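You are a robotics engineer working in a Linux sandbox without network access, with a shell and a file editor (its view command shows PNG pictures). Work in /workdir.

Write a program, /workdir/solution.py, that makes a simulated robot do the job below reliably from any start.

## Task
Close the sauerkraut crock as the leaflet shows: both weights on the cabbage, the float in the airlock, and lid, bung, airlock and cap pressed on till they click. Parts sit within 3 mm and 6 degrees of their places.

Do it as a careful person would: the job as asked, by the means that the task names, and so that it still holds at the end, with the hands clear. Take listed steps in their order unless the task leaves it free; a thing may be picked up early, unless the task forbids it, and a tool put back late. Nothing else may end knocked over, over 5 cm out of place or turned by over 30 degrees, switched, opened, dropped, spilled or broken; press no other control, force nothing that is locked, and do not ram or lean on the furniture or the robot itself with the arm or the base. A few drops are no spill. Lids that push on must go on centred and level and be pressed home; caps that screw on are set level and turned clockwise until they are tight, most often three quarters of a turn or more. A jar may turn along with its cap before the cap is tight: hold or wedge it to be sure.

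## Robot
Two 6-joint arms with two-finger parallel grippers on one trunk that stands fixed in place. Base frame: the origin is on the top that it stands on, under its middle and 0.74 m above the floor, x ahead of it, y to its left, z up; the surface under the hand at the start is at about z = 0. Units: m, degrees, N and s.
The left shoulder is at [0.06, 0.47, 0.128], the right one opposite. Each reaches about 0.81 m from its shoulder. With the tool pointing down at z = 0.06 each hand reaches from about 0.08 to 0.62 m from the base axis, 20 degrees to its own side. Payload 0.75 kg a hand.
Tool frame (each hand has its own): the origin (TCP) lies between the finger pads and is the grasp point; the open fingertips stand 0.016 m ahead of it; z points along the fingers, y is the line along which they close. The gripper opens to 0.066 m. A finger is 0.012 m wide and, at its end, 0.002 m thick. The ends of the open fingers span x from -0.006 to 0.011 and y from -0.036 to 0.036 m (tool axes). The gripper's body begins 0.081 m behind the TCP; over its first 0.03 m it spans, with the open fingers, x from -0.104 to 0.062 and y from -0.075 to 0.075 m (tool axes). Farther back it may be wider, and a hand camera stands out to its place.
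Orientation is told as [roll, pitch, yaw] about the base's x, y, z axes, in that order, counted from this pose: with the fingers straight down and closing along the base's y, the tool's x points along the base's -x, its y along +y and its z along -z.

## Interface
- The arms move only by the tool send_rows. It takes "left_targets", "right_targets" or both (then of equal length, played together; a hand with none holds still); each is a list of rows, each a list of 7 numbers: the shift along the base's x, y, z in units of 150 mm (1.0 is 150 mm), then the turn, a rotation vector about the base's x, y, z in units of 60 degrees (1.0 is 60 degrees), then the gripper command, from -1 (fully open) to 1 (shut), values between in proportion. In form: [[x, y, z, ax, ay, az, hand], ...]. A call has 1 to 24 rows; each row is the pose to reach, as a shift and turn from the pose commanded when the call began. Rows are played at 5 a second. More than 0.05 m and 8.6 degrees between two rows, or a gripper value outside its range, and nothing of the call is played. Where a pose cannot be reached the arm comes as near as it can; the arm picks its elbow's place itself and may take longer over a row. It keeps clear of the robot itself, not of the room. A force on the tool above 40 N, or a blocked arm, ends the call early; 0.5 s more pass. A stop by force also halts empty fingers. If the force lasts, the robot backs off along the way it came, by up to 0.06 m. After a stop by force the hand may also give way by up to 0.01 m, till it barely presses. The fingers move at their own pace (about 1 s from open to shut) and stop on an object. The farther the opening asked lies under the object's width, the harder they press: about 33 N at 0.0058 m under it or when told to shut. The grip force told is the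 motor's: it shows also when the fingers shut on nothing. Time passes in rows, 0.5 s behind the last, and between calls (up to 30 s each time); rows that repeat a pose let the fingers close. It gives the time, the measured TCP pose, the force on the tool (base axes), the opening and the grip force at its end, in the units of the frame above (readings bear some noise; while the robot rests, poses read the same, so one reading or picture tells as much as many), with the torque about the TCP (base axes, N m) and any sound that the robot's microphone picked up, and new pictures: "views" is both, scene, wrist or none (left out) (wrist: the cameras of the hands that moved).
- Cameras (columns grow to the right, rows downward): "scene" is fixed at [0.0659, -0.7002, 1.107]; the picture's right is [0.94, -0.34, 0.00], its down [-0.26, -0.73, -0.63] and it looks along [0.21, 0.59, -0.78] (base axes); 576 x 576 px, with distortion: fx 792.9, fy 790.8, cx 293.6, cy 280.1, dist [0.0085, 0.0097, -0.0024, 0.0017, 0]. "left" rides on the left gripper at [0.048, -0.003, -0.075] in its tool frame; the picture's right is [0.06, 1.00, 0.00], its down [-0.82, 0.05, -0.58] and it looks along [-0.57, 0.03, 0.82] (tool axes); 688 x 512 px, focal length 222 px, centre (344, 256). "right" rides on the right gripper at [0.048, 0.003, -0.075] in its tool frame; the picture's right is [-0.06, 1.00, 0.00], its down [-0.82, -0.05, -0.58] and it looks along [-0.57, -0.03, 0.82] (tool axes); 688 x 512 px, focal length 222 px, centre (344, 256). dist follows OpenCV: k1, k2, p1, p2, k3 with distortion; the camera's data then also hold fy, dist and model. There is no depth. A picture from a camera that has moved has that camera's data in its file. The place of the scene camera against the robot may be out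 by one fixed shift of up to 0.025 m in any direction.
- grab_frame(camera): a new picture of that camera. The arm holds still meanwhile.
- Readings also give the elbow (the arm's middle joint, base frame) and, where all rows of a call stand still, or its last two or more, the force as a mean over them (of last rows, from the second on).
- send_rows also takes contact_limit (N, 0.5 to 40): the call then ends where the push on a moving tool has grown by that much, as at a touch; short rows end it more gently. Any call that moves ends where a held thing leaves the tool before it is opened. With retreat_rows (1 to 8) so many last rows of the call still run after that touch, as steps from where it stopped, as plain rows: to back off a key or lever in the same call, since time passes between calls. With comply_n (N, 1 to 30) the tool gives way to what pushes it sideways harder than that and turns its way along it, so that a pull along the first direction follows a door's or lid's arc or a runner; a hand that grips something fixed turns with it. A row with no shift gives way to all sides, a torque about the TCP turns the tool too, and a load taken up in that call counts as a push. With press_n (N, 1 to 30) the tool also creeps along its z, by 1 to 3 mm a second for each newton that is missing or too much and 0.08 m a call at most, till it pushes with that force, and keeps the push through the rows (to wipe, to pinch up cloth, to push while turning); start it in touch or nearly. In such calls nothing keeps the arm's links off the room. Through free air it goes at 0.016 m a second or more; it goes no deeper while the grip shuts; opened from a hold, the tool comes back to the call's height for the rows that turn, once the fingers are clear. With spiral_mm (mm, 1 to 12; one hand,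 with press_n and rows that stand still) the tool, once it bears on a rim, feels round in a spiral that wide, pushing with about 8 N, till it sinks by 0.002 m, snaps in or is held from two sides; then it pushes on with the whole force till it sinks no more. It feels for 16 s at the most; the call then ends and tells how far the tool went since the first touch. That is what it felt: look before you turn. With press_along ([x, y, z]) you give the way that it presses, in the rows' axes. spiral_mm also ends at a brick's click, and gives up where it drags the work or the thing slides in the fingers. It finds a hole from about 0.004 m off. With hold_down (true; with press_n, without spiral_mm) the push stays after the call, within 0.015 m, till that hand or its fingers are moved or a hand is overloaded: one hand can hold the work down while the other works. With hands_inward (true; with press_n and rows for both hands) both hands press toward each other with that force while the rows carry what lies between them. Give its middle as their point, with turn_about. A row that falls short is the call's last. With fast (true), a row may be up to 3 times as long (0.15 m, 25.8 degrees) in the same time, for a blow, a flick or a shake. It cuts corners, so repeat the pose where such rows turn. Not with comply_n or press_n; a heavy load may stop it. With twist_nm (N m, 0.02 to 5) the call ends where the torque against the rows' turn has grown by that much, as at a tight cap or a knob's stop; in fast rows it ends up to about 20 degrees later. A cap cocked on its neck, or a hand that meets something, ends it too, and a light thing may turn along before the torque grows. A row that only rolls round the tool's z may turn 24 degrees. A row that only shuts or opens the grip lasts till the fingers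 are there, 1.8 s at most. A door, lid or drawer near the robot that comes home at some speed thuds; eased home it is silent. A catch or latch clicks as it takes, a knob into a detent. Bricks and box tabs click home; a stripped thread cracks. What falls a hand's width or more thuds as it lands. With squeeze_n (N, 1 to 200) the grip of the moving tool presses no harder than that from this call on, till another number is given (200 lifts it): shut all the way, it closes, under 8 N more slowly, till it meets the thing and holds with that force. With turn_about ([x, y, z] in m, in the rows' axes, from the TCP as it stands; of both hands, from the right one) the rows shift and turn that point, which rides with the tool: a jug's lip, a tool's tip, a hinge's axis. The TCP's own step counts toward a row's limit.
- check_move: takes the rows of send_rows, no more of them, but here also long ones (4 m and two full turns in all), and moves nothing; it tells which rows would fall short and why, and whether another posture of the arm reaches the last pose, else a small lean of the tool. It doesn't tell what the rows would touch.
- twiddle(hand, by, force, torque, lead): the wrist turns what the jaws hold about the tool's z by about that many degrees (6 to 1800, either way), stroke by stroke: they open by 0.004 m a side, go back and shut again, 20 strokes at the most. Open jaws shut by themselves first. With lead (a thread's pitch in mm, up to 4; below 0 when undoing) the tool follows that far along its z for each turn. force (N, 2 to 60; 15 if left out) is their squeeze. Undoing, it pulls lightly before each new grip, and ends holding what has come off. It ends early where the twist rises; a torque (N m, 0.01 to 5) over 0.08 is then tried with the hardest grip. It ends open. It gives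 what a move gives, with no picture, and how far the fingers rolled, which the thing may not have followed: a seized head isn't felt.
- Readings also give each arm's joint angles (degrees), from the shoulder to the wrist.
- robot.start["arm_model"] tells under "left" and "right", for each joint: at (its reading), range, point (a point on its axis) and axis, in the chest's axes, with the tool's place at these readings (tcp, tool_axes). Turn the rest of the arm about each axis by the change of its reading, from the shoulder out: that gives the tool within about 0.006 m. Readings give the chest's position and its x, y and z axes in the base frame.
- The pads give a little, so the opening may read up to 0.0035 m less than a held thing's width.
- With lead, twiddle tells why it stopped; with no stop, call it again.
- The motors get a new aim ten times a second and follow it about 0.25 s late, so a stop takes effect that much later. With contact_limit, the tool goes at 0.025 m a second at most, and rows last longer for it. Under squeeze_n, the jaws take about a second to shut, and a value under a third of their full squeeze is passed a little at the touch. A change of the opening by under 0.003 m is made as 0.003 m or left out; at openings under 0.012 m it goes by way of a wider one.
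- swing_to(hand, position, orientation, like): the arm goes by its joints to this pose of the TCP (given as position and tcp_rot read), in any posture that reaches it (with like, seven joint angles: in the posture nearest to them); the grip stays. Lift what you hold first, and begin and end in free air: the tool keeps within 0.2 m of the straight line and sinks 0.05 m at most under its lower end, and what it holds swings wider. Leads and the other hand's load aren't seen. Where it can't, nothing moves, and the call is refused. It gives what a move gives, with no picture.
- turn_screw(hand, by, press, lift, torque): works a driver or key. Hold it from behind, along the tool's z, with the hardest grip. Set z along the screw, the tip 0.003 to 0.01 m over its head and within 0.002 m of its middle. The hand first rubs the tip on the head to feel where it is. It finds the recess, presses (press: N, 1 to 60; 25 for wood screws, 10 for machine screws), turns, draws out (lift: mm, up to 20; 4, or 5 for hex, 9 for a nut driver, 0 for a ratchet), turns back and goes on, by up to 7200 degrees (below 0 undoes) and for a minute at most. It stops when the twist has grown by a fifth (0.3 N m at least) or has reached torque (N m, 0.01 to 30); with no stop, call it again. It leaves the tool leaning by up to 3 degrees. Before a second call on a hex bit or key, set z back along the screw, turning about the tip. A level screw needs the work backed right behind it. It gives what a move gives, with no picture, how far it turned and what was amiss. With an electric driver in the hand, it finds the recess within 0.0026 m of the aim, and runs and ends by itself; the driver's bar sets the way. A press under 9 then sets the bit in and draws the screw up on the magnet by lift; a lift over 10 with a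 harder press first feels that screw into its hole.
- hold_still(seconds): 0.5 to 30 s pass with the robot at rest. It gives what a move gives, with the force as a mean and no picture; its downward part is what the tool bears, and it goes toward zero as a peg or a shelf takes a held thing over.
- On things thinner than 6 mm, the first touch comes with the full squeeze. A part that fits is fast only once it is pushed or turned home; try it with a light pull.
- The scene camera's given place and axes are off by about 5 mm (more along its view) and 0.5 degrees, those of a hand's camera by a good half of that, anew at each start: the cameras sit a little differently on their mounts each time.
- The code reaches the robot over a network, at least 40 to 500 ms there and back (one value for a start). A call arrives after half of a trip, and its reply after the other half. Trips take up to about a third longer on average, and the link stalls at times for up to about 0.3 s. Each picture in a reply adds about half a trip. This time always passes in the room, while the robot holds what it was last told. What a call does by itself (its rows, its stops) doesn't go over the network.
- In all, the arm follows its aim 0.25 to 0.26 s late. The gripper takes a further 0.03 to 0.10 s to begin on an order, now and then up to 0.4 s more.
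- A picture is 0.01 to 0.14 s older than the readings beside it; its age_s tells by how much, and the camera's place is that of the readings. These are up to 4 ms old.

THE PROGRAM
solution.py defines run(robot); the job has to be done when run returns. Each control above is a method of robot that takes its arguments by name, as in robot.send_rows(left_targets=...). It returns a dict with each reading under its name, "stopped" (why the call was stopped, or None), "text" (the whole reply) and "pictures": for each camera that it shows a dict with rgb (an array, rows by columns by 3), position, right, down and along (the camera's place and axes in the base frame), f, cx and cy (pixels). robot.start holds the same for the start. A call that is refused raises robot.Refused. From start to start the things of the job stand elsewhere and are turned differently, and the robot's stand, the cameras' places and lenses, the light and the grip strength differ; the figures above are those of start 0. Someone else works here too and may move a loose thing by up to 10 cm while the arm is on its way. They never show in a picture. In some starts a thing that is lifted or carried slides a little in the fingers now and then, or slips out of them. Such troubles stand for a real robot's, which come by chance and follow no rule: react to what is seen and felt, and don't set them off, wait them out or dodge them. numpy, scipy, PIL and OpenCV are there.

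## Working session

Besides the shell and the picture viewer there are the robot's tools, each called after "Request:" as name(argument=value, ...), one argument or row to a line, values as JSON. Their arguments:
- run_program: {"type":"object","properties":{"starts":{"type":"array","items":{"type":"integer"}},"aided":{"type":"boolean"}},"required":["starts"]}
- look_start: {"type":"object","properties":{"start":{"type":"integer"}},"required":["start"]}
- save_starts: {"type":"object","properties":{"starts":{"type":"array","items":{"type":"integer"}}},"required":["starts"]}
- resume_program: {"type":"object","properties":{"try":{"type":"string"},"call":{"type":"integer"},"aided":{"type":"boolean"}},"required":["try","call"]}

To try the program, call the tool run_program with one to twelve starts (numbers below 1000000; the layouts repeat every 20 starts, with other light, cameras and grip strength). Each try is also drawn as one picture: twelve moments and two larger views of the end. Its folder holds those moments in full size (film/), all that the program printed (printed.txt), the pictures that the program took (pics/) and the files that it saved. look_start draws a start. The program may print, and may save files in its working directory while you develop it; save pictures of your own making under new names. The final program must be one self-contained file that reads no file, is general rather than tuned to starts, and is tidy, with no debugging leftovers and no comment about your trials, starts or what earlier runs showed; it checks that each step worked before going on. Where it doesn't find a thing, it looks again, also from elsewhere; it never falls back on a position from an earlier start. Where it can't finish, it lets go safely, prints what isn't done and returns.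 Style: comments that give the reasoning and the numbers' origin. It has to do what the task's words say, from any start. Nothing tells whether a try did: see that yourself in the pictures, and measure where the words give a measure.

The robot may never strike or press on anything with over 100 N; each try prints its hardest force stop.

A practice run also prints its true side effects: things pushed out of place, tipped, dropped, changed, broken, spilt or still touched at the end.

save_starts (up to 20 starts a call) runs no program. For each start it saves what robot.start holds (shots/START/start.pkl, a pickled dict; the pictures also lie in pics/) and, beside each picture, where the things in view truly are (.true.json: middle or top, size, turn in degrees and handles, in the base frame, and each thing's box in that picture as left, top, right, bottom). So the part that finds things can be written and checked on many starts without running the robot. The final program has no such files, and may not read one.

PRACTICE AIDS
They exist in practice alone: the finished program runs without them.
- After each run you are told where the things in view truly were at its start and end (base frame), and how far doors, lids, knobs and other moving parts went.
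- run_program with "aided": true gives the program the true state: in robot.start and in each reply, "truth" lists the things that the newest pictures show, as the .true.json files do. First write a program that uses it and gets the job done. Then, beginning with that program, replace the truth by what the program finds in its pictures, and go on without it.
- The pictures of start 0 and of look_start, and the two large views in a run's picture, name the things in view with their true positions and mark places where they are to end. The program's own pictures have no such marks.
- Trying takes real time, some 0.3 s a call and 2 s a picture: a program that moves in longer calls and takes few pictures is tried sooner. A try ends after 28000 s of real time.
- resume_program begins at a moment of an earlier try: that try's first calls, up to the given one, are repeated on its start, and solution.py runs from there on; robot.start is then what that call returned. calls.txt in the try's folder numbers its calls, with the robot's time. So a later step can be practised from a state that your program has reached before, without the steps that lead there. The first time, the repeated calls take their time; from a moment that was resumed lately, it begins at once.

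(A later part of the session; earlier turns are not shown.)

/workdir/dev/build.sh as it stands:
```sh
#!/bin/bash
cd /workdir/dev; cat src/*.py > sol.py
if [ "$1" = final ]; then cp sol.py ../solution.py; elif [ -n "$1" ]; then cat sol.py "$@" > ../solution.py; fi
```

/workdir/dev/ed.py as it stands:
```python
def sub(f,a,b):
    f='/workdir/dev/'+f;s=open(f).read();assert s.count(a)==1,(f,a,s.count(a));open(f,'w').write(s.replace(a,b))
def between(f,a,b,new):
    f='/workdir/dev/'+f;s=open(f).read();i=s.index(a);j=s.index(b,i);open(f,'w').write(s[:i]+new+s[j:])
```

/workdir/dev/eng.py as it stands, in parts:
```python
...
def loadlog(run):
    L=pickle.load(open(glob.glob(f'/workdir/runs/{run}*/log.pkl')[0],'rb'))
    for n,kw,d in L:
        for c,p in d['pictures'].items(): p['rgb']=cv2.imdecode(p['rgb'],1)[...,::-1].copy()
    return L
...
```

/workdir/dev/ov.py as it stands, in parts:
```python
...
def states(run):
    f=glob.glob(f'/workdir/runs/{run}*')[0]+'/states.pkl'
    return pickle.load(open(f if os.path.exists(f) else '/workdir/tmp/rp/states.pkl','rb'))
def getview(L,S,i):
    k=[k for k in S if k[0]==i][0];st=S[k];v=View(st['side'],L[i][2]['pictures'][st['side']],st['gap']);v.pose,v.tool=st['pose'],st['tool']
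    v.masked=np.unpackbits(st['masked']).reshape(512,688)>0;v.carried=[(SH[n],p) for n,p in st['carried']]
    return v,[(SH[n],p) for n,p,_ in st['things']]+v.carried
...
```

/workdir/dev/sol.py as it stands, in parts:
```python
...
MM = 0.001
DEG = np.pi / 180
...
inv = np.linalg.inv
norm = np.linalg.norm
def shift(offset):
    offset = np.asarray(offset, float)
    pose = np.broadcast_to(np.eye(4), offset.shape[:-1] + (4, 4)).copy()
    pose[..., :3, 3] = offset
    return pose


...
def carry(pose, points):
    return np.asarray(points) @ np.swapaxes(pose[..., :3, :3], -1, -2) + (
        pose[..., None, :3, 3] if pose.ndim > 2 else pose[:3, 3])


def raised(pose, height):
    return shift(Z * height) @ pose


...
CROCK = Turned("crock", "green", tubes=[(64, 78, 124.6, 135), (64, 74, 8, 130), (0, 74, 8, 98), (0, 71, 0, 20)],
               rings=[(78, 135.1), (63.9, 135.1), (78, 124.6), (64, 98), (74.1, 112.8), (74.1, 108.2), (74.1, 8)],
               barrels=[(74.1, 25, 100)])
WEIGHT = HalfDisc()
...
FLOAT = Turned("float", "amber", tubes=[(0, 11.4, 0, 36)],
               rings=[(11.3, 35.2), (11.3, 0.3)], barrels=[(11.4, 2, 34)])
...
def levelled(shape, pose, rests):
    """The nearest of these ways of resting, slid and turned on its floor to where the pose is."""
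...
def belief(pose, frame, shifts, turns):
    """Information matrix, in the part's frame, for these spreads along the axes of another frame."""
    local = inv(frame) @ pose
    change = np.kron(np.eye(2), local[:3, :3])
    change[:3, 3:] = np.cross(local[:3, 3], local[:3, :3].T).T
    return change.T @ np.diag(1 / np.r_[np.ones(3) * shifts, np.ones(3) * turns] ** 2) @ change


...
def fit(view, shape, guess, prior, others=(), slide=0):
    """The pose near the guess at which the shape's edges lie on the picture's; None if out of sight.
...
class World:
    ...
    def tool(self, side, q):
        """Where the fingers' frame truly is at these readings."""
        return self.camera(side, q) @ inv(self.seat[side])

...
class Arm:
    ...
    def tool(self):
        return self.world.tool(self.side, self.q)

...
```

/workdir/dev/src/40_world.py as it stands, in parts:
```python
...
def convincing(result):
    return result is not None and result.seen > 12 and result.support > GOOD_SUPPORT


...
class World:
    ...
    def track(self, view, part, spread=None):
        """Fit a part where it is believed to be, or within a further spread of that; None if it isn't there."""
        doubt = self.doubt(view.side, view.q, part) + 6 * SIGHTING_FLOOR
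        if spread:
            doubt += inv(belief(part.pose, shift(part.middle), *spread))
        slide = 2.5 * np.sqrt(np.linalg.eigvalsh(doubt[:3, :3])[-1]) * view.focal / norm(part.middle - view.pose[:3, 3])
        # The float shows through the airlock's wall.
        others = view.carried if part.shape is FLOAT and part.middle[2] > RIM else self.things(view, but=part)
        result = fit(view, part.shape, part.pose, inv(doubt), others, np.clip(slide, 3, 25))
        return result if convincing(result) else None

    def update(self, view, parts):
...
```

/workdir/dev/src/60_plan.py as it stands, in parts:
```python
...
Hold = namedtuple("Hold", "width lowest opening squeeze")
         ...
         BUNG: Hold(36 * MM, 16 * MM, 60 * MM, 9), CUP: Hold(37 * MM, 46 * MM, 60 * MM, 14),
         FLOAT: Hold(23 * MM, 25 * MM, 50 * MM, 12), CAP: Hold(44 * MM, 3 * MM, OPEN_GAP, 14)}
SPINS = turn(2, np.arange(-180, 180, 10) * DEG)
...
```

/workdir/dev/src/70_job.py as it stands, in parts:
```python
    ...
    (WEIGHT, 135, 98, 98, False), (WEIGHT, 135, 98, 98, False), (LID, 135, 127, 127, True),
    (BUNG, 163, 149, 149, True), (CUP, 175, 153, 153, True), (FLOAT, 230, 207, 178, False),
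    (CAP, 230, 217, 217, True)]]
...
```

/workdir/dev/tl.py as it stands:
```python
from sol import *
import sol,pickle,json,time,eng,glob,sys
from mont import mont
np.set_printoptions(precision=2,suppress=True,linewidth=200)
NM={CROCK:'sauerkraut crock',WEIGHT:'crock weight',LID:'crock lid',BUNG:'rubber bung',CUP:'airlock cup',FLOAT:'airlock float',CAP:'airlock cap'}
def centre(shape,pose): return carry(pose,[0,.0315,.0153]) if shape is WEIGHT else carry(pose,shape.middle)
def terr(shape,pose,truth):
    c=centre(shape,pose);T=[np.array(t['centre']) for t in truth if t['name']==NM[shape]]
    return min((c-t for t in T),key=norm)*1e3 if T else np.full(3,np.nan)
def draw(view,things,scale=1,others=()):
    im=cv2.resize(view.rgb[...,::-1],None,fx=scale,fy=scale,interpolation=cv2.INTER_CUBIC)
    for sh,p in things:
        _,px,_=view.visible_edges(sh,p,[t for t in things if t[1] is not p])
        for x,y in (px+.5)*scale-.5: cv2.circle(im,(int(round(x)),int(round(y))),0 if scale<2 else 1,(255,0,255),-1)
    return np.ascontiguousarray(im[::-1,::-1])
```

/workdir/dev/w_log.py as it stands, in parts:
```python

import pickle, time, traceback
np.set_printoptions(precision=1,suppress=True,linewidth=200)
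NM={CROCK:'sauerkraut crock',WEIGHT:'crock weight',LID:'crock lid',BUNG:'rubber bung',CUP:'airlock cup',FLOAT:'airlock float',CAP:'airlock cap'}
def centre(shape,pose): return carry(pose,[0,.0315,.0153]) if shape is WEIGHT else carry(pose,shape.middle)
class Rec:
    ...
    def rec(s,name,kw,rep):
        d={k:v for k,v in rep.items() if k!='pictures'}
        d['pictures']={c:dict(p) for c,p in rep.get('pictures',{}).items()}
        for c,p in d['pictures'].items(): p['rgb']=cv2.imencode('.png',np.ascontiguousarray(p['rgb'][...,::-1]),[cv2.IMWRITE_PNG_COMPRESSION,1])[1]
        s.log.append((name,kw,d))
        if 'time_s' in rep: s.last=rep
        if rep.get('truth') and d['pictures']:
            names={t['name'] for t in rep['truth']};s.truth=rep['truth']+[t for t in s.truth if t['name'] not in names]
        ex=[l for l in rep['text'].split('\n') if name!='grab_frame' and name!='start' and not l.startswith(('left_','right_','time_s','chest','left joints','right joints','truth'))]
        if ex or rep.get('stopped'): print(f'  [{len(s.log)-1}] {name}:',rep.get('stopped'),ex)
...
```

```bash
cd /workdir/dev; head -c 7000 ../runs/015*/printed.txt | cut -c1-230 | grep -v press; python3 ov.py 015 237r,254,259r,268r 2 2 190 130 500 380
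```

```text
survey cpu 10 85.6
   crock [330.  25.  68.] 10 err[-0.2 -2.1 -0.3] tilt 0.1/0
   lid [ 234. -206.   18.] 10 err[-1.7 -1.5  0.1] tilt 0.1/0
   weight [343. 221.   7.] 9 err[ 1.4 -2.2 -0.7] tilt 0.1/0
   weight [253. 348.   7.] 5 err[ 2.5 -0.6 -0.9] tilt 0.0/0
   cap [481.  20.   8.] 3 err[-0.4 -3.8  0. ] tilt 0.0/0
   bung [173.  -3.  13.] 7 err[-0.6 -0.8 -0.1] tilt 0.1/0
   float [477. 174.  18.] 9 err[ 1.1 -2.9 -0. ] tilt 0.2/0
   airlock [ 431. -353.   19.] 10 err[-2.7 -3.1 -0.5] tilt 90.1/90
   left dq [0.12, 0.19, -0.58, -1.65, -0.43, -3.61] sd [0.17, 0.08, 0.15, 0.03, 0.12, 0.4] mount [0.3 1.  1.3]mm [ 0.2 -0.1 -0.1]deg base [-0.3  1.4  1.2] 1.0
   right dq [-0.27, -0.08, 0.21, -0.31, 1.06, 2.15] sd [0.16, 0.07, 0.13, 0.03, 0.1, 0.4] mount [-0.3  1.1 -0.9]mm [-0.1  0.   0. ]deg base [ 0.  -1.4  0.1] 1.0
== take weight left 1.0 lean 10 at [253. 348.   7.] to [330.  25.  98.]
[35] t101 look l gap 36.1 | weight err[ 2.5 -0.8 -1. ] tilt 0.1/0 sup 0.95
[37] t103 look l gap 36.1 | weight err[ 2.4 -0.7 -1. ] tilt 0.1/0 sup 0.96
   lower 0.0 from [-3.6  0.1 23.4] via [-1.4  0.5 22.5] [-0.5  0.4 14.6] [-0.3  0.1  5.4] [0.1 0.9 0. ] ang [ 0.2 -0.6 -0. ] F[-0.4  0.   3.1]
  [44] send_rows: stopped in row 7 (left hand): the held thing left the tool; the commanded pose is now the measured one ['stopped in row 7 (left hand): the held thing left the tool; the commanded pose is now the measured one']
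the left arm was stopped: stopped in row 7 (left hand): the held thing left the tool; the commanded pose is now the measured one
   found [49..53] weight level [256. 349.   7.] err[ 2.3 -3.1 -1.3] tilt 0.0/0
== take weight left 1.1 lean 10 at [343. 221.   8.] to [330.  25.  98.]
[56] t142 look l gap 35.7 | weight err[ 1.  -2.  -0.5] tilt 0.1/0 sup 0.97
[58] t144 look l gap 35.7 | weight err[ 0.9 -1.9 -0.5] tilt 0.1/0 sup 1.0
   lower -0.4 from [-1.1  0.8 22.2] via [-1.4  0.2 13.6] [-1.   1.   4.2] [ 0.7 -0.1 -0.4] ang [-0.2 -0.2 -0. ] F[ 0.9 -1.4  3.3]
[65] t153 look l gap 13.6 | held weight err[ 1.4 -2.3 -0.6] tilt 0.4/1 sup 0.96 slid [-0.  -0.  -0.1]mm [-0.  -0.1  0. ]deg
[67] t158 look l gap 13.6 | crock err[-0.3 -1.9 -0.2] tilt 0.1/0 sup 0.94 | held weight err[ 0.2 -2.2 -1. ] tilt 1.0/1 sup 0.94 slid [ 0. -0. -0.]mm [-0.  -0.1 -0. ]deg
   lower -0.3 from [ 1.7 -3.1 21.9] via [-1.  -0.6 20.1] [ 0.2  0.2 10.8] [ 0.1 -0.2  2.5] [-0.7 -0.1 -0.3] ang [ 0.5  1.4 -0.2] F[ 2.5 -3.2  0. ]
[72] t164 look l gap 13.6 | crock err[-0.3 -1.9 -0.3] tilt 0.1/0 sup 0.96 | held weight err[ 0.  -2.6 -1.6] tilt 1.3/1 sup 0.96 slid [ 0.3 -0.  -3.9]mm [-0.2 -0.6  0.2]deg
   lower 1.0 from [-0.7 -0.4 13.5] via [-0.5 -1.1  9.1] [-0.4  0.8  1. ] ang [ 0.1  1.3 -0.2] F[ 5.9 -8.6  0.4]
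   lower -0.3 from [-2.1 -0.2 26. ] via [-0.6 -0.5 18.7] [ 0.1  0.3 14.1] [-0.7  0.6  8.7] [-0.3 -0.3  4.4] [ 0.2  0.3 -0.3] ang [-0.2  0.5  0.1] F[ 5.7 -7.   1.6]
[83] t180 look l gap 66.0 | weight err[ 1.6 -4.1  0.1] tilt 0.1/0 sup 0.76
   sits weight True [ 1.8 -1.1  0.7]mm [ -0.   -0.1 -59.9]deg
== take weight left 1.3 lean 10 at [256. 349.   7.] to [330.  25.  98.]
[87] t193 look l gap 35.9 | weight err[ 1.8 -2.1 -1.2] tilt 0.2/0 sup 0.95
[89] t195 look l gap 35.9 | weight err[ 1.7 -1.9 -1.1] tilt 0.3/0 sup 0.97
   lower 0.7 from [-0.3  0.  23.4] via [-0.1  0.4 15.4] [-1.3  0.8  5.2] [-0.   0.2  0.7] ang [-0.3 -0.6  0.4] F[ 1.5 -0.3  1.8]
[96] t204 look l gap 13.6 | held weight err[ 2.6 -1.7 -0.6] tilt 0.8/0 sup 0.96 slid [ 0.1  0.  -0.1]mm [-0.   0.1 -0. ]deg
[100] t217 look l gap 13.6 | crock err[-0.1 -1.9 -0.3] tilt 0.1/0 sup 0.95 | held weight err[ 0.3 -2.1 -1.2] tilt 3.1/4 sup 0.88 slid [ 0.  0. -0.]mm [-0.   0.1 -0.1]deg
   glide miss [ 2.1 -5.2 -9.4]mm [ 0.6  0.6 -0.1]deg F[  6.5 -12.2   0.9]
   lower 0.3 from [ 1.2  1.7 14.3] via [ 1.7 -4.9  4.8] [ 1.1 -1.5  5. ] [-0.4 -0.2  0.3] ang [ 1.3  0.8 -0.4] F[  6.1 -11.8   1. ]
[104] t222 look l gap 13.6 | crock err[ 0.  -1.9 -0.4] tilt 0.1/0 sup 0.91 | held weight err[ 0.3 -2.2 -1.3] tilt 1.4/2 sup 0.88 slid [ 0.1 -0.1  0. ]mm [-0.   0.1  0.1]deg
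   lower 0.9 from [-0.3 -0.3 18.3] via [-0.7  0.3 12.6] [-0.6  0.7  7.2] [-0.4  0.1  2.7] [ 0.6 -0.   0.9] ang [1.1 0.2 0.2] F[ 4.9 -8.4 -0.1]
   lower 0.0 from [ 2.4  1.  25.9] via [ 1.3  0.4 23.5] [ 0.2  0.9 17.3] [-0.2 -0.3 12.6] [-0.9 -0.6 10.2] [-0.4  0.   3.5] [-0.3  1.1  0.6] [ 0.3 -0.4  0. ] ang [ 0.2  0.3 -0.1] F[ 3.7 -5.  -0.8]
[119] t243 look l gap 65.8 | weight err[ 0.1 -2.3 -1.2] tilt 0.1/0 sup 0.9
   sits weight True [ 0.3 -0.7 -0.6]mm [  0.   -0.1 120. ]deg
== take lid right 1.0 lean 20 at [ 234. -206.   18.] to [330.  25. 127.]
[123] t255 look r gap 66.0 | lid err[-1.5 -1.   0.1] tilt 0.1/0 sup 0.93
[125] t257 look r gap 66.0 | lid err[-1.5 -1.   0.1] tilt 0.0/0 sup 0.9
   lower -0.4 from [-2.7 -0.8 23.9] via [-1.3 -2.1 21.6] [-0.2 -0.5 22.4] [ 0.9  1.3 15.6] [0.9 0.5 6. ] [-0.4  0.  -0.4] ang [ 0.2 -0.4  0.3] F[-0.3  1.5  3.3]
[134] t269 look r gap 45.3 | held lid err[-1.9 -1.5 -0.4] tilt 0.1/0 sup 0.87 slid [0.1 0.3 0. ]mm [ 0.5 -0.3 -0. ]deg
[137] t277 look r gap 45.3 | crock err[ 0.1 -1.8 -0.4] tilt 0.0/0 sup 0.91 | held lid err[-0.4 -3.4  0.7] tilt 1.0/1 sup 0.92 slid [-0. -0.  0.]mm [-0.1  0.   0. ]deg
[139] t280 look r gap 45.3 | held lid err[-0.3 -1.9  0.5] tilt 1.5/2 sup 0.92 slid [ 0. -0. -0.]mm [ 0. -0. -0.]deg
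   lower -0.2 from [ 0.5  2.5 10.3] via [-0.4 -0.4  9.8] [-0.  -0.9 -0.2] ang [-1.6  0.3 -0.2] F[ 7.6 12.2  1.4]
[142] t283 look r gap 45.3 | held lid err[ 0.3 -2.3 -0.2] tilt 1.7/2 sup 0.91 slid [ 0.  0. -0.]mm [-0. -0.  0.]deg
   lower 1.6 from [ 0.1 -1.  13.7] via [-0.5 -0.2  8.6] [-0.1 -0.4  6.5] [-0.2  0.1  1.7] [-0.3  0.2  1.4] [-0.2  0.3  1.6] ang [-0.6 -0.4 -0.1] F[3.5 6.7 2.1]
  [154] send_rows: None ['heard: snap']
[159] t307 look r gap 66.0 | crock err[-0.  -1.8 -0.4] tilt 0.1/0 sup 0.94
== take bung right 2.7 lean 23 at [174.  -2.  13.] to [330.  25. 149.]
[162] t312 look r gap 60.0 | bung err[-0.3 -0.5  0.2] tilt 0.1/0 sup 0.88
[164] t315 look r gap 60.0 | bung err[-0.4 -0.5  0.2] tilt 0.1/0 sup 0.8
   lower -0.6 from [-2.2 -5.7 19.7] via [-0.2 -4.  17.1] [ 0.2 -1.  17.8] [ 0.7  2.4 12.8] [-0.   0.3 11. ] [0.6 0.8 3. ] [ 0.5  0.2 -0.6] ang [ 0.   0.5 -0.1] F[ 0.3 -1.4  2.3]
[174] t329 look r gap 33.8 | held bung err[ 0.5 -0.1 -0.9] tilt 0.9/1 sup 0.77 slid [ 0.   0.3 -0.1]mm [ 0.1 -0.   0. ]deg
[176] t333 look r gap 33.8 | crock err[-0.1 -2.  -0.3] tilt 0.1/0 sup 0.89 | held bung err[ 0.2 -1.5 -0.4] tilt 0.2/0 sup 0.77 slid [ 0.1  0.1 -0.1]mm [ 0.1 -0.  -0. ]deg
   lo
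```

View /workdir/tmp/m.png

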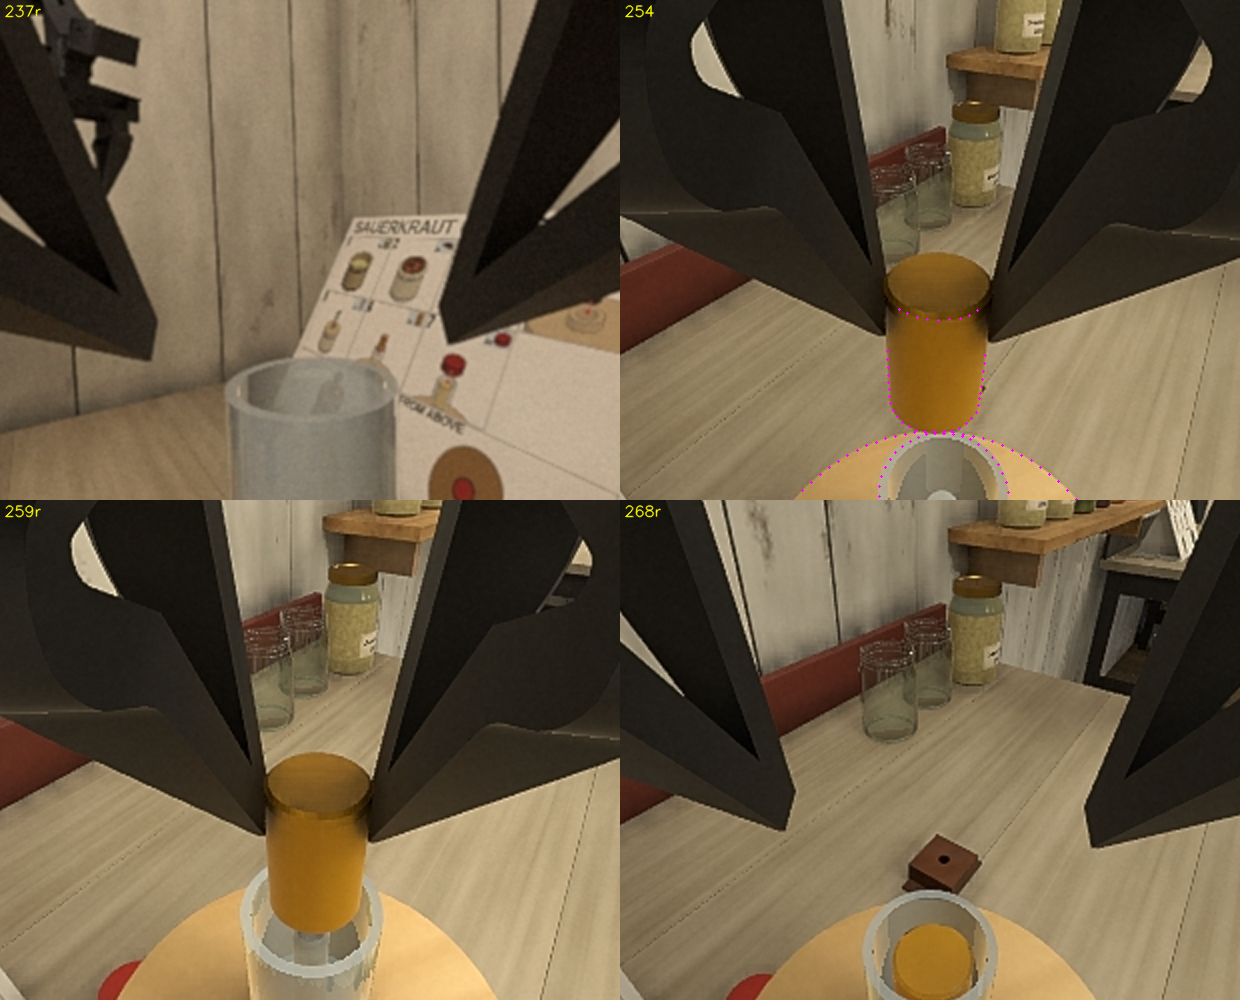

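```bash
cd /workdir/dev; python3 - <<'E'
from ed import *
sub('src/70_job.py',"(FLOAT, 230, 207, 178, False)","(FLOAT, 230, 205, 189, False)")
sub('src/60_plan.py',"Hold(23 * MM, 25 * MM, 50 * MM, 12)","Hold(23 * MM, 27 * MM, 50 * MM, 12)")
E
./build.sh w_log.py
cat > wt.py <<'E'
from ov import *
rng=np.random.default_rng(0)
def layers(v):
    im=v.rgb.astype(np.float32);R,G,B=np.moveaxis(im,2,0)
    t=np.median(np.log((im[...,0]+4)/(im[...,1]+4))[~v.masked]);k=np.exp(t)
    red=(R-k*G)
    lg=np.log((R+8)/(G+8))
    return {'rgb':im,'red3':np.dstack([3*red,0*red,0*red]),'mix':np.dstack([3*red,.4*G,.4*B]),'log':np.dstack([200*lg,0*lg,0*lg])}
for run,calls in (('014',[35,53,66,88,100,143]),('015',[35,72,83,104,119])):
    L=eng.loadlog(run);S=states(run)
    for i in calls:
        v,th=getview(L,S,i);truth=L[i][2]['truth']
        ws=[t for t in th if t[0] is WEIGHT];w=min(ws,key=lambda t:norm(carry(t[1],WEIGHT.middle)-v.tool[:3,3]))
        cr=[t for t in th if t[0].name=='crock'][0];ce=terr(CROCK,cr[1],truth)
        tt=min([t for t in truth if t['name']=='crock weight'],key=lambda t:norm(t['centre']-centre(WEIGHT,w[1])))
        incrock=abs(tt['centre'][2]-.1135)<.003
        base=levelled(WEIGHT,w[1],[raised(np.eye(4),.0977)]) if incrock else w[1]
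        if incrock: base=shift(np.r_[(tt['centre']-centre(WEIGHT,base)+ce*MM)[:2],0])@base
        out=f'{run} {i} {"in " if incrock else "out"}'
        for n,im in layers(v).items():
            v.image=im;E=[];Sp=[]
            for k in range(6):
                g=shift(np.r_[rng.normal(0,.001,2),0])@base
                r=fit(v,WEIGHT,g,belief(g,shift(carry(g,WEIGHT.middle)),*((4*MM,4*MM,.8*MM),(.3*DEG,.3*DEG,5*DEG))),[t for t in th if t is not w],12)
                E.append((centre(WEIGHT,r.pose)-centre(WEIGHT,base))*1e3);Sp.append(r.support)
            out+=f' | {n} {np.round(np.mean(E,0),1)} sd{np.std(E,0).max():.1f} s{np.mean(Sp):.2f}'
        print(out)
E
python3 wt.py
```

```text
014 35 out | rgb [ 0.2 -0.8 -0.2] sd0.0 s0.95 | red3 [-0.2 -0.3 -0.1] sd0.0 s1.00 | mix [-0.2 -0.3 -0.1] sd0.0 s1.00 | log [-0.2 -0.2  0.2] sd0.0 s0.95
014 53 out | rgb [-0.  -0.2 -0.1] sd0.3 s0.91 | red3 [ 0.1 -0.4 -0.1] sd0.0 s0.90 | mix [-0.  -0.1 -0. ] sd0.7 s0.86 | log [ 0.2 -0.4 -0.3] sd0.0 s0.94
014 66 in  | rgb [ 0.6 -1.   0.7] sd2.8 s0.93 | red3 [ 0.3 -0.8 -0.3] sd0.9 s0.95 | mix [ 0.4 -1.2 -0.7] sd0.0 s0.99 | log [ 0.4 -0.7  0.2] sd0.9 s0.95
014 88 out | rgb [-0.1 -0.  -0.1] sd0.0 s0.92 | red3 [-0.3 -0.3 -0.7] sd0.0 s0.86 | mix [-0.1 -0.2 -0.3] sd0.0 s0.91 | log [-0.4  0.2 -0.3] sd0.1 s0.89
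014 100 in  | rgb [ 0.3  0.4 -0.6] sd0.0 s0.90 | red3 [ 0.1 -0.1 -0.3] sd0.7 s0.82 | mix [ 0.3  0.2 -0.9] sd0.0 s0.90 | log [ 0.9 -0.  -0.4] sd0.8 s0.85
014 143 in  | rgb [-0.1 -0.4 -1.2] sd0.4 s0.96 | red3 [-0.5 -0.   0.2] sd0.5 s0.88 | mix [-0.2  0.  -0.3] sd0.4 s0.89 | log [-0.3 -0.7  0.4] sd0.6 s0.90
015 35 out | rgb [ 0.3 -0.7 -0.4] sd0.0 s0.96 | red3 [-0.1 -0.3 -0.4] sd0.0 s1.00 | mix [-0.1 -0.3 -0.4] sd0.0 s1.00 | log [-0.2 -0.1 -0.1] sd0.0 s0.95
015 72 out | rgb [ 0.3 -0.2 -0. ] sd0.4 s0.96 | red3 [-0.1  0.3 -0.1] sd0.8 s0.88 | mix [0.  0.3 0. ] sd0.7 s0.93 | log [ 0.2  0.  -0.2] sd0.0 s1.00
015 83 in  | rgb [-0.4  0.6 -0.2] sd0.0 s0.93 | red3 [-0.1  0.3  0.5] sd0.8 s0.85 | mix [ 0.  -0.   0.1] sd0.9 s0.89 | log [ 0.7 -1.3 -0.4] sd0.2 s0.97
015 104 out | rgb [-0.2  0.5  0.1] sd0.6 s0.83 | red3 [-0.1 -0.4 -0.7] sd0.0 s0.77 | mix [-0.1  0.2 -0.1] sd0.6 s0.77 | log [-0.   0.1 -0.1] sd0.1 s0.80
015 119 in  | rgb [-0.3 -0.2 -1. ] sd0.8 s0.88 | red3 [-0.2 -0.3 -0.8] sd0.8 s0.88 | mix [ 0.1 -0.6 -1.4] sd0.0 s0.95 | log [ 0.3 -0.2 -0.1] sd1.0 s0.88
```

```bash
cd /workdir/dev; python3 - <<'E'
from ed import *
sub('src/40_world.py','''        result = fit(view, part.shape, part.pose, inv(doubt), others, np.clip(slide, 3, 25))
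        return result if convincing(result) else None
''','''        near = fit(view, part.shape, part.pose, inv(doubt), others, 3)
        far = fit(view, part.shape, part.pose, inv(doubt), others, min(slide, 25)) if slide > 5 else None
        # A shadow's border can pass for an edge, so a fit farther off has to be clearly better.
        if convincing(far) and not (convincing(near) and near.support > far.support - 0.05):
            return far
        return near if convincing(near) else None
''')
E
./build.sh w_log.py
```

```text
(no output)
```

Request:
run_program(
  starts=[4,0,1,2],
  aided=true,
)

```text
start 4: the program ran to its end; ended at 700 s after 399 calls; force stops 1, the hardest at 40 N; side effects: none; picture: runs/016_start4/film.png
truly, at the start (base frame, m): sauerkraut crock middle [0.33, 0.027, 0.068], turned 93.0 degrees; crock weight middle [0.255, 0.352, 0.016], turned -55.0 degrees; crock weight middle [0.343, 0.228, 0.016], turned -10.0 degrees; airlock float middle [0.476, 0.177, 0.018], turned 129.0 degrees; crock lid middle [0.236, -0.205, 0.018], turned -124.0 degrees; rubber bung middle [0.174, -0.002, 0.013], turned 107.0 degrees; airlock cup middle [0.434, -0.35, 0.019], turned -71.0 degrees; airlock cap middle [0.481, 0.024, 0.008], turned 81.0 degrees; leaflet middle [0.635, 0.276, 0.133], turned -91.0 degrees; mason jar middle [0.65, -0.34, 0.063], turned -99.0 degrees
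truly, at the end (base frame, m): sauerkraut crock middle [0.33, 0.027, 0.068], turned 93.0 degrees; crock lid middle [0.33, 0.027, 0.145], turned -125.0 degrees; rubber bung middle [0.33, 0.027, 0.162], turned 97.0 degrees; airlock cup middle [0.33, 0.027, 0.192], turned -48.0 degrees; airlock cap middle [0.33, 0.027, 0.226], turned 111.0 degrees; canning jar middle [0.65, -0.57, 0.083], turned -77.0 degrees; leaflet middle [0.635, 0.276, 0.133], turned -91.0 degrees; mason jar middle [0.662, -0.45, 0.063], turned -88.0 degrees; mason jar middle [0.65, -0.34, 0.063], turned -99.0 degrees
 sup 0.87 slid [ 0.  -0.  -0.1]mm [-0.  0. -0.]deg
  [376] send_rows: None ['stops so far: 1, the hardest at 40 N']
  [377] send_rows: None ['stops so far: 1, the hardest at 40 N']
  [378] send_rows: None ['stops so far: 1, the hardest at 40 N']
  [379] send_rows: None ['stops so far: 1, the hardest at 40 N']
  [380] send_rows: None ['stops so far: 1, the hardest at 40 N']
  [381] send_rows: None ['stops so far: 1, the hardest at 40 N']
  [382] send_rows: None ['stops so far: 1, the hardest at 40 N']
   lower 0.1 from [ 4.1 -4.4 30.6] via [-2.3 -0.8 30.5] [-2.7 -0.4 30.2] [-1.2 -0.6 30.8] [-0.2  0.3 22.5] [ 0.3  0.1 14.4] [0.2 0.1 3.7] [-0.2 -0.4  0.1] ang [-0.  -1.4 -0.2] F[ 4.9 -7.3  3.7]
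[383] t673 look l gap 43.2 | crock err[-0.2 -2.  -0.1] tilt 0.0/0 sup 0.93 | held cap err[ 0.4 -2.2 -0.4] tilt 1.5/1 sup 0.93 slid [ 0. -0.  0.]mm [-0.  0. -0.]deg
  [384] send_rows: None ['stops so far: 1, the hardest at 40 N']
  [385] send_rows: None ['stops so far: 1, the hardest at 40 N']
  [386] send_rows: None ['stops so far: 1, the hardest at 40 N']
  [387] send_rows: None ['stops so far: 1, the hardest at 40 N']
  [388] send_rows: None ['stops so far: 1, the hardest at 40 N']
   lower 2.0 from [-0.2 -0.1 19.2] via [ 0.2  0.8 12.7] [-0.2  0.2  9.6] [0.4 0.1 6.1] [0.2 0.1 2. ] [ 0.1 -0.1  2. ] ang [-1.1 -1.8 -0. ] F[ 3.8 -7.2  5.2]
  [389] send_rows: None ['stops so far: 1, the hardest at 40 N']
  [390] send_rows: None ['stops so far: 1, the hardest at 40 N']
     press [ 0.   0.2 -0.1]mm [-0.1 -0.1 -0. ]deg F[ 3.4 -6.3  7.4] gap 42.8
  [391] send_rows: None ['stops so far: 1, the hardest at 40 N']
     press [ 0.2  0.4 -0.4]mm [ 0.  -0.4 -0.1]deg F[ 4.9 -7.9 11.6] gap 42.8
  [392] send_rows: None ['stops so far: 1, the hardest at 40 N']
     press [ 0.2  0.2 -0.8]mm [ 0.  -0.4 -0.1]deg F[ 5.2 -9.6 15.4] gap 42.8
  [393] send_rows: None ['heard: snap', 'stops so far: 1, the hardest at 40 N']
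     press [-0.   0.  -1.6]mm [-0.  -0.4 -0.1]deg F[ 3.8 -8.4 18. ] gap 42.8
  [394] send_rows: None ['stops so far: 1, the hardest at 40 N']
     press [ 0.1 -0.1 -1.6]mm [-0.1 -0.4 -0.1]deg F[ 0.5 -2.   0.1] gap 42.8
  [395] send_rows: None ['stops so far: 1, the hardest at 40 N']
  [396] send_rows: None ['stops so far: 1, the hardest at 40 N']
  [397] send_rows: None ['stops so far: 1, the hardest at 40 N']
[398] t695 look l gap 65.8 | crock err[-0.5 -1.4 -0.2] tilt 0.3/0 sup 0.93
  [399] send_rows: None ['stops so far: 1, the hardest at 40 N']
END cpu 37 t 699.8 calls 400

start 0: the program ran to its end; ended at 614 s after 334 calls; force stops 0; side effects: none; picture: runs/016_start0/film.png
truly, at the start (base frame, m): sauerkraut crock middle [0.341, 0.085, 0.068], turned 61.0 degrees; crock weight middle [0.341, 0.34, 0.016], turned 21.0 degrees; crock weight middle [0.481, 0.448, 0.016], turned -11.0 degrees; airlock float middle [0.205, 0.469, 0.018], turned -35.0 degrees; crock lid middle [0.29, -0.219, 0.018], turned 116.0 degrees; rubber bung middle [0.361, 0.486, 0.013], turned -116.0 degrees; airlock cup middle [0.5, 0.171, 0.019], turned 73.0 degrees; airlock cap middle [0.568, -0.052, 0.008], turned -35.0 degrees; leaflet middle [0.69, 0.277, 0.133], turned -84.0 degrees
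truly, at the end (base frame, m): sauerkraut crock middle [0.341, 0.085, 0.068], turned 61.0 degrees; airlock float middle [0.341, 0.084, 0.207], turned 136.0 degrees; crock lid middle [0.341, 0.085, 0.145], turned -33.0 degrees; rubber bung middle [0.341, 0.085, 0.162], turned -176.0 degrees; airlock cup middle [0.341, 0.085, 0.192], turned 133.0 degrees; airlock cap middle [0.568, -0.052, 0.008], turned -35.0 degrees; canning jar middle [0.7, -0.47, 0.083], turned -77.0 degrees

     press [  0.5   0.4 -13.3]mm [-0.1  0.8  0.5]deg F[ 3.8 -4.  15.3] gap 35.8
     press [  0.5   0.2 -13.8]mm [0.1 0.6 0.3]deg F[ 4.5 -7.9 19.7] gap 35.8
     press [  0.4   0.3 -14.3]mm [0.1 0.6 0.2]deg F[  6.6 -10.9  21.1] gap 35.8
     press [  0.4  -0.1 -14.9]mm [0.1 0.7 0.3]deg F[  7.3 -11.3  25.8] gap 35.8
     press [  0.4   0.4 -16.1]mm [0.1 1.  0.5]deg F[ 5.1 -7.6 31.3] gap 35.8
     press [ -0.1   1.3 -20. ]mm [0.2 1.7 0.7]deg F[ 5.7 -7.1 32. ] gap 35.8
  [270] send_rows: None ['heard: snap']
     press [ -3.2   4.3 -35.4]mm [2.1 2.7 0.5]deg F[ 1.1 -1.8 34.9] gap 34.6
     press [ -3.2   3.7 -35. ]mm [1.3 1.4 0.2]deg F[-6.   8.3  0.7] gap 34.6
[275] t485 look l gap 65.9 | crock err[-2.4 -0.  -0.3] tilt 0.3/0 sup 0.92
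== take float left 2.8 lean 15 at [204. 469.  18.] to [338.  85. 205.]
[280] t501 look l gap 49.9 | float err[-1.1  0.4 -0.3] tilt 0.2/0 sup 1.0
[282] t503 look l gap 49.9 | float err[-1.1  0.3 -0.1] tilt 0.3/0 sup 0.94
   lower -0.4 from [-0.7  0.2 22.7] via [-1.5  0.3 13.3] [-0.2  0.3  4.6] [-0.3 -0.3 -0.4] ang [-0.1  0.3  0.1] F[0.3 0.1 2.7]
[289] t513 look l gap 22.4 | held float err[-1.1  0.3  0.3] tilt 0.4/0 sup 0.97 slid [-0.  -0.   0.3]mm [-0.1  0.   0. ]deg
[293] t527 look l gap 22.4 | crock err[-2.7 -0.1 -0.4] tilt 0.2/0 sup 0.88 | held float err[-3.   0.2  0.5] tilt 2.0/2 sup 0.93 slid [ 0.1  0.1 -0.1]mm [ 0. -0.  0.]deg
   glide miss [ 2.9 -3.1 -6.8]mm [ 0.4  0.3 -0.6]deg F[ 6.3 -8.3  3.7]
   lower -5.2 from [ 2.8 -0.8 17.4] via [ 2.1 -1.3 17.2] [ 0.6 -0.8 16.3] [ 1.2 -2.3  2.4] [ 2.7 -2.9 -4.5] [ 0.2  0.  -5.2] ang [ 0.9  0.5 -0.2] F[ 3.7 -3.2  0.6]
[299] t534 look l gap 22.4 | crock err[-2.9 -0.1 -0.3] tilt 0.1/0 sup 0.84 | held float err[-3.1  0.1  0.1] tilt 1.2/1 sup 0.98 slid [ 0.  -0.  -0.1]mm [-0.  -0.1  0. ]deg
   lower 0.3 from [-0.1 -0.2 25.9] via [ 0.3 -1.3 20.1] [ 0.3 -0.5 14.8] [-0.8  0.   7.7] [0.6 0.6 1.4] [-0.  -0.   0.3] ang [ 1.   0.5 -0.2] F[ 5.5 -7.9  4.1]
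[308] t547 look l gap 65.9 | float err[-3.2 -0.1  0.3] tilt 0.2/0 sup 0.86
   sits float True [-0.1 -0.8  0.1]mm [ -0.3  -0.1 170. ]deg
neither hand can take the cap to its place
neither hand can take the cap to its place
neither hand can take the cap to its place
neither hand can take the cap to its place
neither hand can take the cap to its place
neither hand can take the cap to its place
neither hand can take the cap to its place
neither hand can take the cap to its place
neither hand can take the cap to its place
END cpu 49 t 614.2 calls 335

start 1: the program ran to its end; ended at 651 s after 324 calls; force stops 0; side effects: none; picture: runs/016_start1/film.png
truly, at the start (base frame, m): sauerkraut crock middle [0.27, -0.017, 0.068], turned -96.0 degrees; crock weight middle [0.158, 0.263, 0.016], turned -49.0 degrees; crock weight middle [0.381, 0.202, 0.016], turned -50.0 degrees; airlock float middle [0.467, 0.056, 0.018], turned 6.0 degrees; crock lid middle [0.255, -0.289, 0.018], turned 30.0 degrees; rubber bung middle [0.213, 0.371, 0.013], turned -44.0 degrees; airlock cup middle [0.452, -0.017, 0.019], turned -152.0 degrees; airlock cap middle [0.56, 0.063, 0.008], turned 166.0 degrees
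truly, at the end (base frame, m): sauerkraut crock middle [0.27, -0.017, 0.068], turned -96.0 degrees; airlock float middle [0.47, 0.305, 0.012], turned -52.0 degrees; crock lid middle [0.27, -0.017, 0.145], turned 48.0 degrees; rubber bung middle [0.27, -0.017, 0.162], turned 126.0 degrees; airlock cup middle [0.27, -0.017, 0.192], turned -100.0 degrees; airlock cap middle [0.56, 0.063, 0.008], turned 166.0 degrees; leaflet middle [0.667, 0.36, 0.133], turned -88.0 degrees; canning jar middle [0.7, -0.52, 0.083], turned -77.0 degrees
4]mm [-0.1 -0.1  0. ]deg
  [291] send_rows: None ['head pan, tilt: [-1.3, 56.5]']
[292] t575 look l gap 22.1 | held float err[ 0.9  2.5 -1.3] tilt 0.2/0 sup 0.93 slid [ 0.1 -0.2 -0.2]mm [-0.  0. -0.]deg
  [293] send_rows: None ['head pan, tilt: [-1.3, 56.5]']
  [294] send_rows: None ['head pan, tilt: [-1.3, 56.5]']
   lower 23.9 from [-0.1 -1.5 30.7] via [ 0.7  0.2 28.3] [ 0.5 -0.2 23.9] ang [-0.1 -1.2 -0.2] F[ 1.1 -0.8  2.7]
  [295] send_rows: None ['head pan, tilt: [-1.3, 56.5]']
  [296] send_rows: None ['head pan, tilt: [-1.3, 56.5]']
  [297] send_rows: None ['head pan, tilt: [-1.3, 56.5]']
[298] t585 look l gap 66.1 | float err[-9.5 -5.2  6. ] tilt 0.0/90 sup None
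the float isn't where it was
  [299] send_rows: None ['head pan, tilt: [-1.3, 56.5]']
  [300] send_rows: None ['head pan, tilt: [-1.3, 56.5]']
  [301] send_rows: None ['head pan, tilt: [-1.3, 56.5]']
  [302] send_rows: None ['head pan, tilt: [-1.3, 56.5]']
  [304] send_rows: None ['head pan, tilt: [-1.3, 56.5]']
   found [302..305] float level [471. 307.  11.] err[ 1.2  2.2 -0.7] tilt 90.0/90
neither hand can take the float to its place
  [306] send_rows: None ['head pan, tilt: [-1.3, 56.5]']
  [307] send_rows: None ['head pan, tilt: [-1.3, 56.5]']
  [308] send_rows: None ['head pan, tilt: [-1.3, 56.5]']
neither hand can take the float to its place
  [309] send_rows: None ['head pan, tilt: [-1.3, 56.5]']
  [310] send_rows: None ['head pan, tilt: [-1.3, 56.5]']
  [311] send_rows: None ['head pan, tilt: [-1.3, 56.5]']
neither hand can take the float to its place
  [312] send_rows: None ['head pan, tilt: [-1.3, 56.5]']
  [313] send_rows: None ['head pan, tilt: [-1.3, 56.5]']
  [314] send_rows: None ['head pan, tilt: [-1.3, 56.5]']
neither hand can take the float to its place
  [315] send_rows: None ['head pan, tilt: [-1.3, 56.5]']
  [316] send_rows: None ['head pan, tilt: [-1.3, 56.5]']
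  [317] send_rows: None ['head pan, tilt: [-1.3, 56.5]']
neither hand can take the float to its place
  [318] send_rows: None ['head pan, tilt: [-1.3, 56.5]']
  [319] send_rows: None ['head pan, tilt: [-1.3, 56.5]']
  [320] send_rows: None ['head pan, tilt: [-1.3, 56.5]']
neither hand can take the float to its place
  [321] send_rows: None ['head pan, tilt: [-1.3, 56.5]']
  [322] send_rows: None ['head pan, tilt: [-1.3, 56.5]']
  [323] send_rows: None ['head pan, tilt: [-1.3, 56.5]']
neither hand can take the float to its place
  [324] send_rows: None ['head pan, tilt: [-1.3, 56.5]']
END cpu 47 t 650.8 calls 325

start 2: the program ran to its end; ended at 673 s after 396 calls; force stops 1, the hardest at 40 N; side effects: none; picture: runs/016_start2/film.png
truly, at the start (base frame, m): sauerkraut crock middle [0.193, 0.019, 0.068], turned 139.0 degrees; crock weight middle [0.434, 0.137, 0.016], turned 179.0 degrees; crock weight middle [0.394, -0.021, 0.016], turned 180.0 degrees; airlock float middle [0.315, 0.347, 0.018], turned -90.0 degrees; crock lid middle [0.31, -0.225, 0.018], turned -150.0 degrees; rubber bung middle [0.388, 0.278, 0.013], turned -162.0 degrees; airlock cup middle [0.569, -0.031, 0.019], turned 68.0 degrees; airlock cap middle [0.527, -0.308, 0.008], turned 157.0 degrees; leaflet middle [0.633, 0.245, 0.133], turned -88.0 degrees
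truly, at the end (base frame, m): sauerkraut crock middle [0.192, 0.019, 0.068], turned 139.0 degrees; airlock float middle [0.193, 0.017, 0.207], turned -140.0 degrees; crock lid middle [0.192, 0.019, 0.145], turned -115.0 degrees; rubber bung middle [0.192, 0.019, 0.162], turned 147.0 degrees; airlock cup middle [0.192, 0.019, 0.192], turned -116.0 degrees; airlock cap middle [0.192, 0.019, 0.226], turned -176.0 degrees; leaflet middle [0.633, 0.245, 0.133], turned -88.0 degrees; canning jar middle [0.7, -0.52, 0.083], turned -77.0 degrees
s: None ['stops so far: 1, the hardest at 40 N']
   lower 0.3 from [ 0.6 -0.4 19.9] via [-3.8  0.6 20.3] [-2.2 -0.5 19.7] [ 0.4  0.6 12.2] [ 0.7 -0.5  2.4] [ 0.  -0.1  0.3] ang [ 0.5 -0.9  0.1] F[ 1.4 10.2  2.4]
[377] t643 look r gap 42.4 | crock err[-3.6  1.4 -0.4] tilt 0.4/0 sup 0.88 | held cap err[-3.5  3.6 -2.3] tilt 1.2/3 sup 0.90 slid [ 0.3 -0.  -0.7]mm [-1.1  0.9  0.6]deg
  [378] send_rows: None ['stops so far: 1, the hardest at 40 N']
  [379] send_rows: None ['stops so far: 1, the hardest at 40 N']
  [380] send_rows: None ['stops so far: 1, the hardest at 40 N']
  [381] send_rows: None ['stops so far: 1, the hardest at 40 N']
   lower 0.7 from [ 0.7  0.  18.6] via [ 0.9 -0.3 12. ] [ 0.  -0.8  7.9] [0.3 0.  2.1] [0.3 0.5 0.7] ang [-0.3 -0.3 -0.2] F[ 1.2 10.1  2.7]
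  [382] send_rows: None ['stops so far: 1, the hardest at 40 N']
  [383] send_rows: None ['stops so far: 1, the hardest at 40 N']
     press [ 0.1 -0.8 -0.3]mm [-0.   0.1  0. ]deg F[ 1.1  2.4 -0.7] gap 42.1
  [384] send_rows: None ['stops so far: 1, the hardest at 40 N']
     press [ 0.1 -0.6 -0.7]mm [ 0.1  0.3 -0.1]deg F[2.2 5.  3.6] gap 42.1
  [385] send_rows: None ['stops so far: 1, the hardest at 40 N']
     press [ 0.1 -0.4 -1.2]mm [ 0.2  0.6 -0.1]deg F[ 3.1 12.6 14.1] gap 42.1
  [386] send_rows: None ['stops so far: 1, the hardest at 40 N']
     press [ 0.2 -0.5 -1.2]mm [ 0.2  0.8 -0.2]deg F[ 3.1 11.8 17.6] gap 42.1
  [387] send_rows: None ['stops so far: 1, the hardest at 40 N']
     press [ 0.2 -0.6 -1.2]mm [ 0.3  1.  -0.2]deg F[ 4.5 13.4 20.9] gap 42.1
  [388] send_rows: None ['stops so far: 1, the hardest at 40 N']
     press [ 0.2 -0.6 -1.3]mm [ 0.4  1.  -0.2]deg F[ 3.6 13.2 26.8] gap 42.1
  [389] send_rows: None ['stops so far: 1, the hardest at 40 N']
     press [ 0.3 -0.7 -1.6]mm [ 0.4  1.1 -0.3]deg F[ 4.9 16.5 31.3] gap 42.1
  [390] send_rows: None ['heard: snap', 'stops so far: 1, the hardest at 40 N']
     press [ 0.1 -0.7 -2.6]mm [ 0.4  1.4 -0.3]deg F[ 6.2 18.  33.3] gap 42.1
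  [391] send_rows: None ['stops so far: 1, the hardest at 40 N']
     press [-0.3 -0.6 -2.4]mm [ 0.1  0.1 -0.2]deg F[ 2.3  6.9 -1.8] gap 42.1
  [392] send_rows: None ['stops so far: 1, the hardest at 40 N']
  [393] send_rows: None ['stops so far: 1, the hardest at 40 N']
  [394] send_rows: None ['stops so far: 1, the hardest at 40 N']
[395] t667 look r gap 65.9 | crock err[-4.5  0.8 -0.6] tilt 0.4/0 sup 0.9
  [396] send_rows: None ['stops so far: 1, the hardest at 40 N']
END cpu 40 t 672.7 calls 397
```

```bash
cd /workdir/dev; python3 - <<'E'
from ed import *
sub('w_log.py',"'right joints','truth'))]","'right joints','truth','stops so far','head pan','stopped in'))]")
sub('w_log.py',"import pickle, time, traceback\n","""import pickle, time, traceback, builtins, sys
_LOG=open('detail.txt','w')
def print(*a):
    builtins.print(*a,file=_LOG,flush=True)
    s=' '.join(map(str,a))
    if not s.startswith((' ','[','==','survey')): builtins.print(s[:110] if 'Traceback' not in s else s)
""")
E
cat > lg.sh <<'E'
#!/bin/bash
# lg.sh RUN_START [from-regex] [lines]
d=$(ls -d /workdir/runs/$1* | head -1); f=$d/detail.txt; [ -f $f ] || f=$d/printed.txt
grep -v -e "None \['stops so far[^']*'\]" -e "None \['head pan[^']*'\]" $f | sed -e "s/, 'stops so far[^']*'//" -e 's/  */ /g' -e 's/\[ /[/g' | awk -v pat="${2:-.}" 'f||$0~pat{f=1;print}' | head -${3:-400} | cut -c1-${4:-210}
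E
chmod +x lg.sh; ./lg.sh 016_start4 | grep -v -e "^ press" | grep -B12 -A14 "40 N" | head -70
```

```text
 [135] send_rows: None ['heard: snap']
[140] t269 look r gap 66.0 | crock err[-0.2 -2.1 -0.4] tilt 0.0/0 sup 0.95
== take bung right 2.8 lean 23 at [173. -3. 14.] to [330. 25. 149.]
[143] t275 look r gap 60.0 | bung err[-0.6 -0.6 0.4] tilt 0.1/0 sup 0.85
 glide miss [-2.8 -5.6 -5.3]mm [-0.8 0.4 0.1]deg F[0.4 0.8 3. ]
[145] t277 look r gap 60.0 | bung err[-0.6 -0.6 0.4] tilt 0.1/0 sup 0.79
 lower -0.7 from [-2.9 -5.9 19.7] via [-0.6 -5.1 14.6] [0.9 -1.3 16.1] [1.1 3.3 11. ] [0.9 1.8 10.2] [-0.4 0.9 2.1] [-0.1 -0.5 -0.7] ang [-0.1 0.5 -0.1] F[-0.1 -1.4 1.9]
[155] t291 look r gap 33.8 | held bung err[-0.6 0.1 -1.2] tilt 0.5/0 sup 0.81 slid [0.2 0.3 -0.2]mm [-0.1 0. -0. ]deg
[157] t295 look r gap 33.6 | crock err[-0.4 -2. -0.2] tilt 0.1/0 sup 0.91 | held bung err[0.1 -1. -0.7] tilt 0.3/0 sup 0.82 slid [0.1 0.1 -0.1]mm [-0. 0. -0.]deg
 lower -5.5 from [0.5 4.1 24.9] via [-0.3 1.7 23.7] [0.9 2.6 12.4] [-0.3 0.4 11.3] [1. 0.5 5.6] [1.2 0.2 -5.1] [0.2 -0.2 -5.5] ang [-1.5 1.1 -0. ] F[3.1 6.9 2.1]
[164] t304 look r gap 35.0 | crock err[-0.4 -2. -0.2] tilt 0.0/0 sup 0.86 | held bung err[-0.2 -2. 0.5] tilt 2.0/2 sup 0.75 slid [-0.3 -0.8 0.5]mm [-0.1 0.1 -0. ]deg
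 lower 0.8 from [-0.1 -1.3 15.2] via [0.1 -0.2 8.8] [-0.2 -0. 1.1] [-0. 0.2 1. ] [0.1 0.4 0.8] ang [-1. 1.2 -0.3] F[5. 10.1 3.6]
 [179] send_rows: stopped in row 3 (right hand): the force on the tool passed its limit at 40 N (the readings are from after the stop); the commanded pose is now the measured one ['stops so far: 1, the hardest 
[183] t330 look r gap 66.0 | bung err[-0.5 -2.5 0.6] tilt 0.8/0 sup 0.79
the bung didn't click
== take bung left 3.4 lean 23 at [329. 25. 164.] to [330. 25. 149.]
[190] t347 look l gap 59.8 | bung err[-0.4 -2.2 0.8] tilt 0.1/0 sup 0.99
[192] t349 look l gap 59.8 | bung err[-0.3 -2.1 1. ] tilt 0.3/0 sup 0.98
 lower -0.9 from [0.1 0.4 22.7] via [-0.7 0.3 13.3] [-0.8 0.3 3.8] [-0.1 -0.6 1.5] [0.5 0.9 -0.5] [-0.2 0.1 -0.9] ang [-0.4 -0.1 -0. ] F[1.4 -1.4 3. ]
[201] t362 look l gap 35.2 | held bung err[-0.3 -2.5 1. ] tilt 5.0/5 sup 0.84 slid [1.1 -2.2 -0.3]mm [-4.7 -2.5 0.2]deg
[203] t364 look l gap 35.2 | crock err[-0.2 -2.1 -0.2] tilt 0.0/0 sup 0.96 | held bung err[0.3 -2. 0.8] tilt 0.0/0 sup 0.79 slid [-0. 0.1 0. ]mm [-0. 0.1 0. ]deg
 lower -1.1 from [-1.5 0.1 23.4] via [0.4 -3. 19.1] [0.6 -0.8 17.5] [-0.4 0. 6.3] [-0.6 0.7 -0.6] [0.6 -0.4 -1.1] ang [0.5 -0.3 -0.3] F[3.5 -5.5 2.8]
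[209] t371 look l gap 35.0 | crock err[-0.2 -2.1 -0.2] tilt 0.0/0 sup 0.9 | held bung err[0.3 -1.6 1.1] tilt 0.6/1 sup 0.79 slid [-0. 0. 0.]mm [0.1 0.1 -0. ]deg
 lower 1.0 from [0.5 -0.4 18.7] via [-0.8 -0.2 13.7] [0.1 -0.2 7.2] [-0.3 0.1 2.2] [-0. -0. 1.7] [0.5 -0.3 1.3] [0.5 -0.4 1.2] [0.5 -0.6 1. ] ang [-0. -0.4 0.1] F[3.4 -4.3 7.8]
 [220] send_rows: None ['heard: snap']
[225] t394 look l gap 66.0 | crock err[-0.2 -2.1 -0.2] tilt 0.1/0 sup 0.98
== take airlock right 3.4 lean 8 at [431. -353. 18.] to [330. 25. 153.]
```

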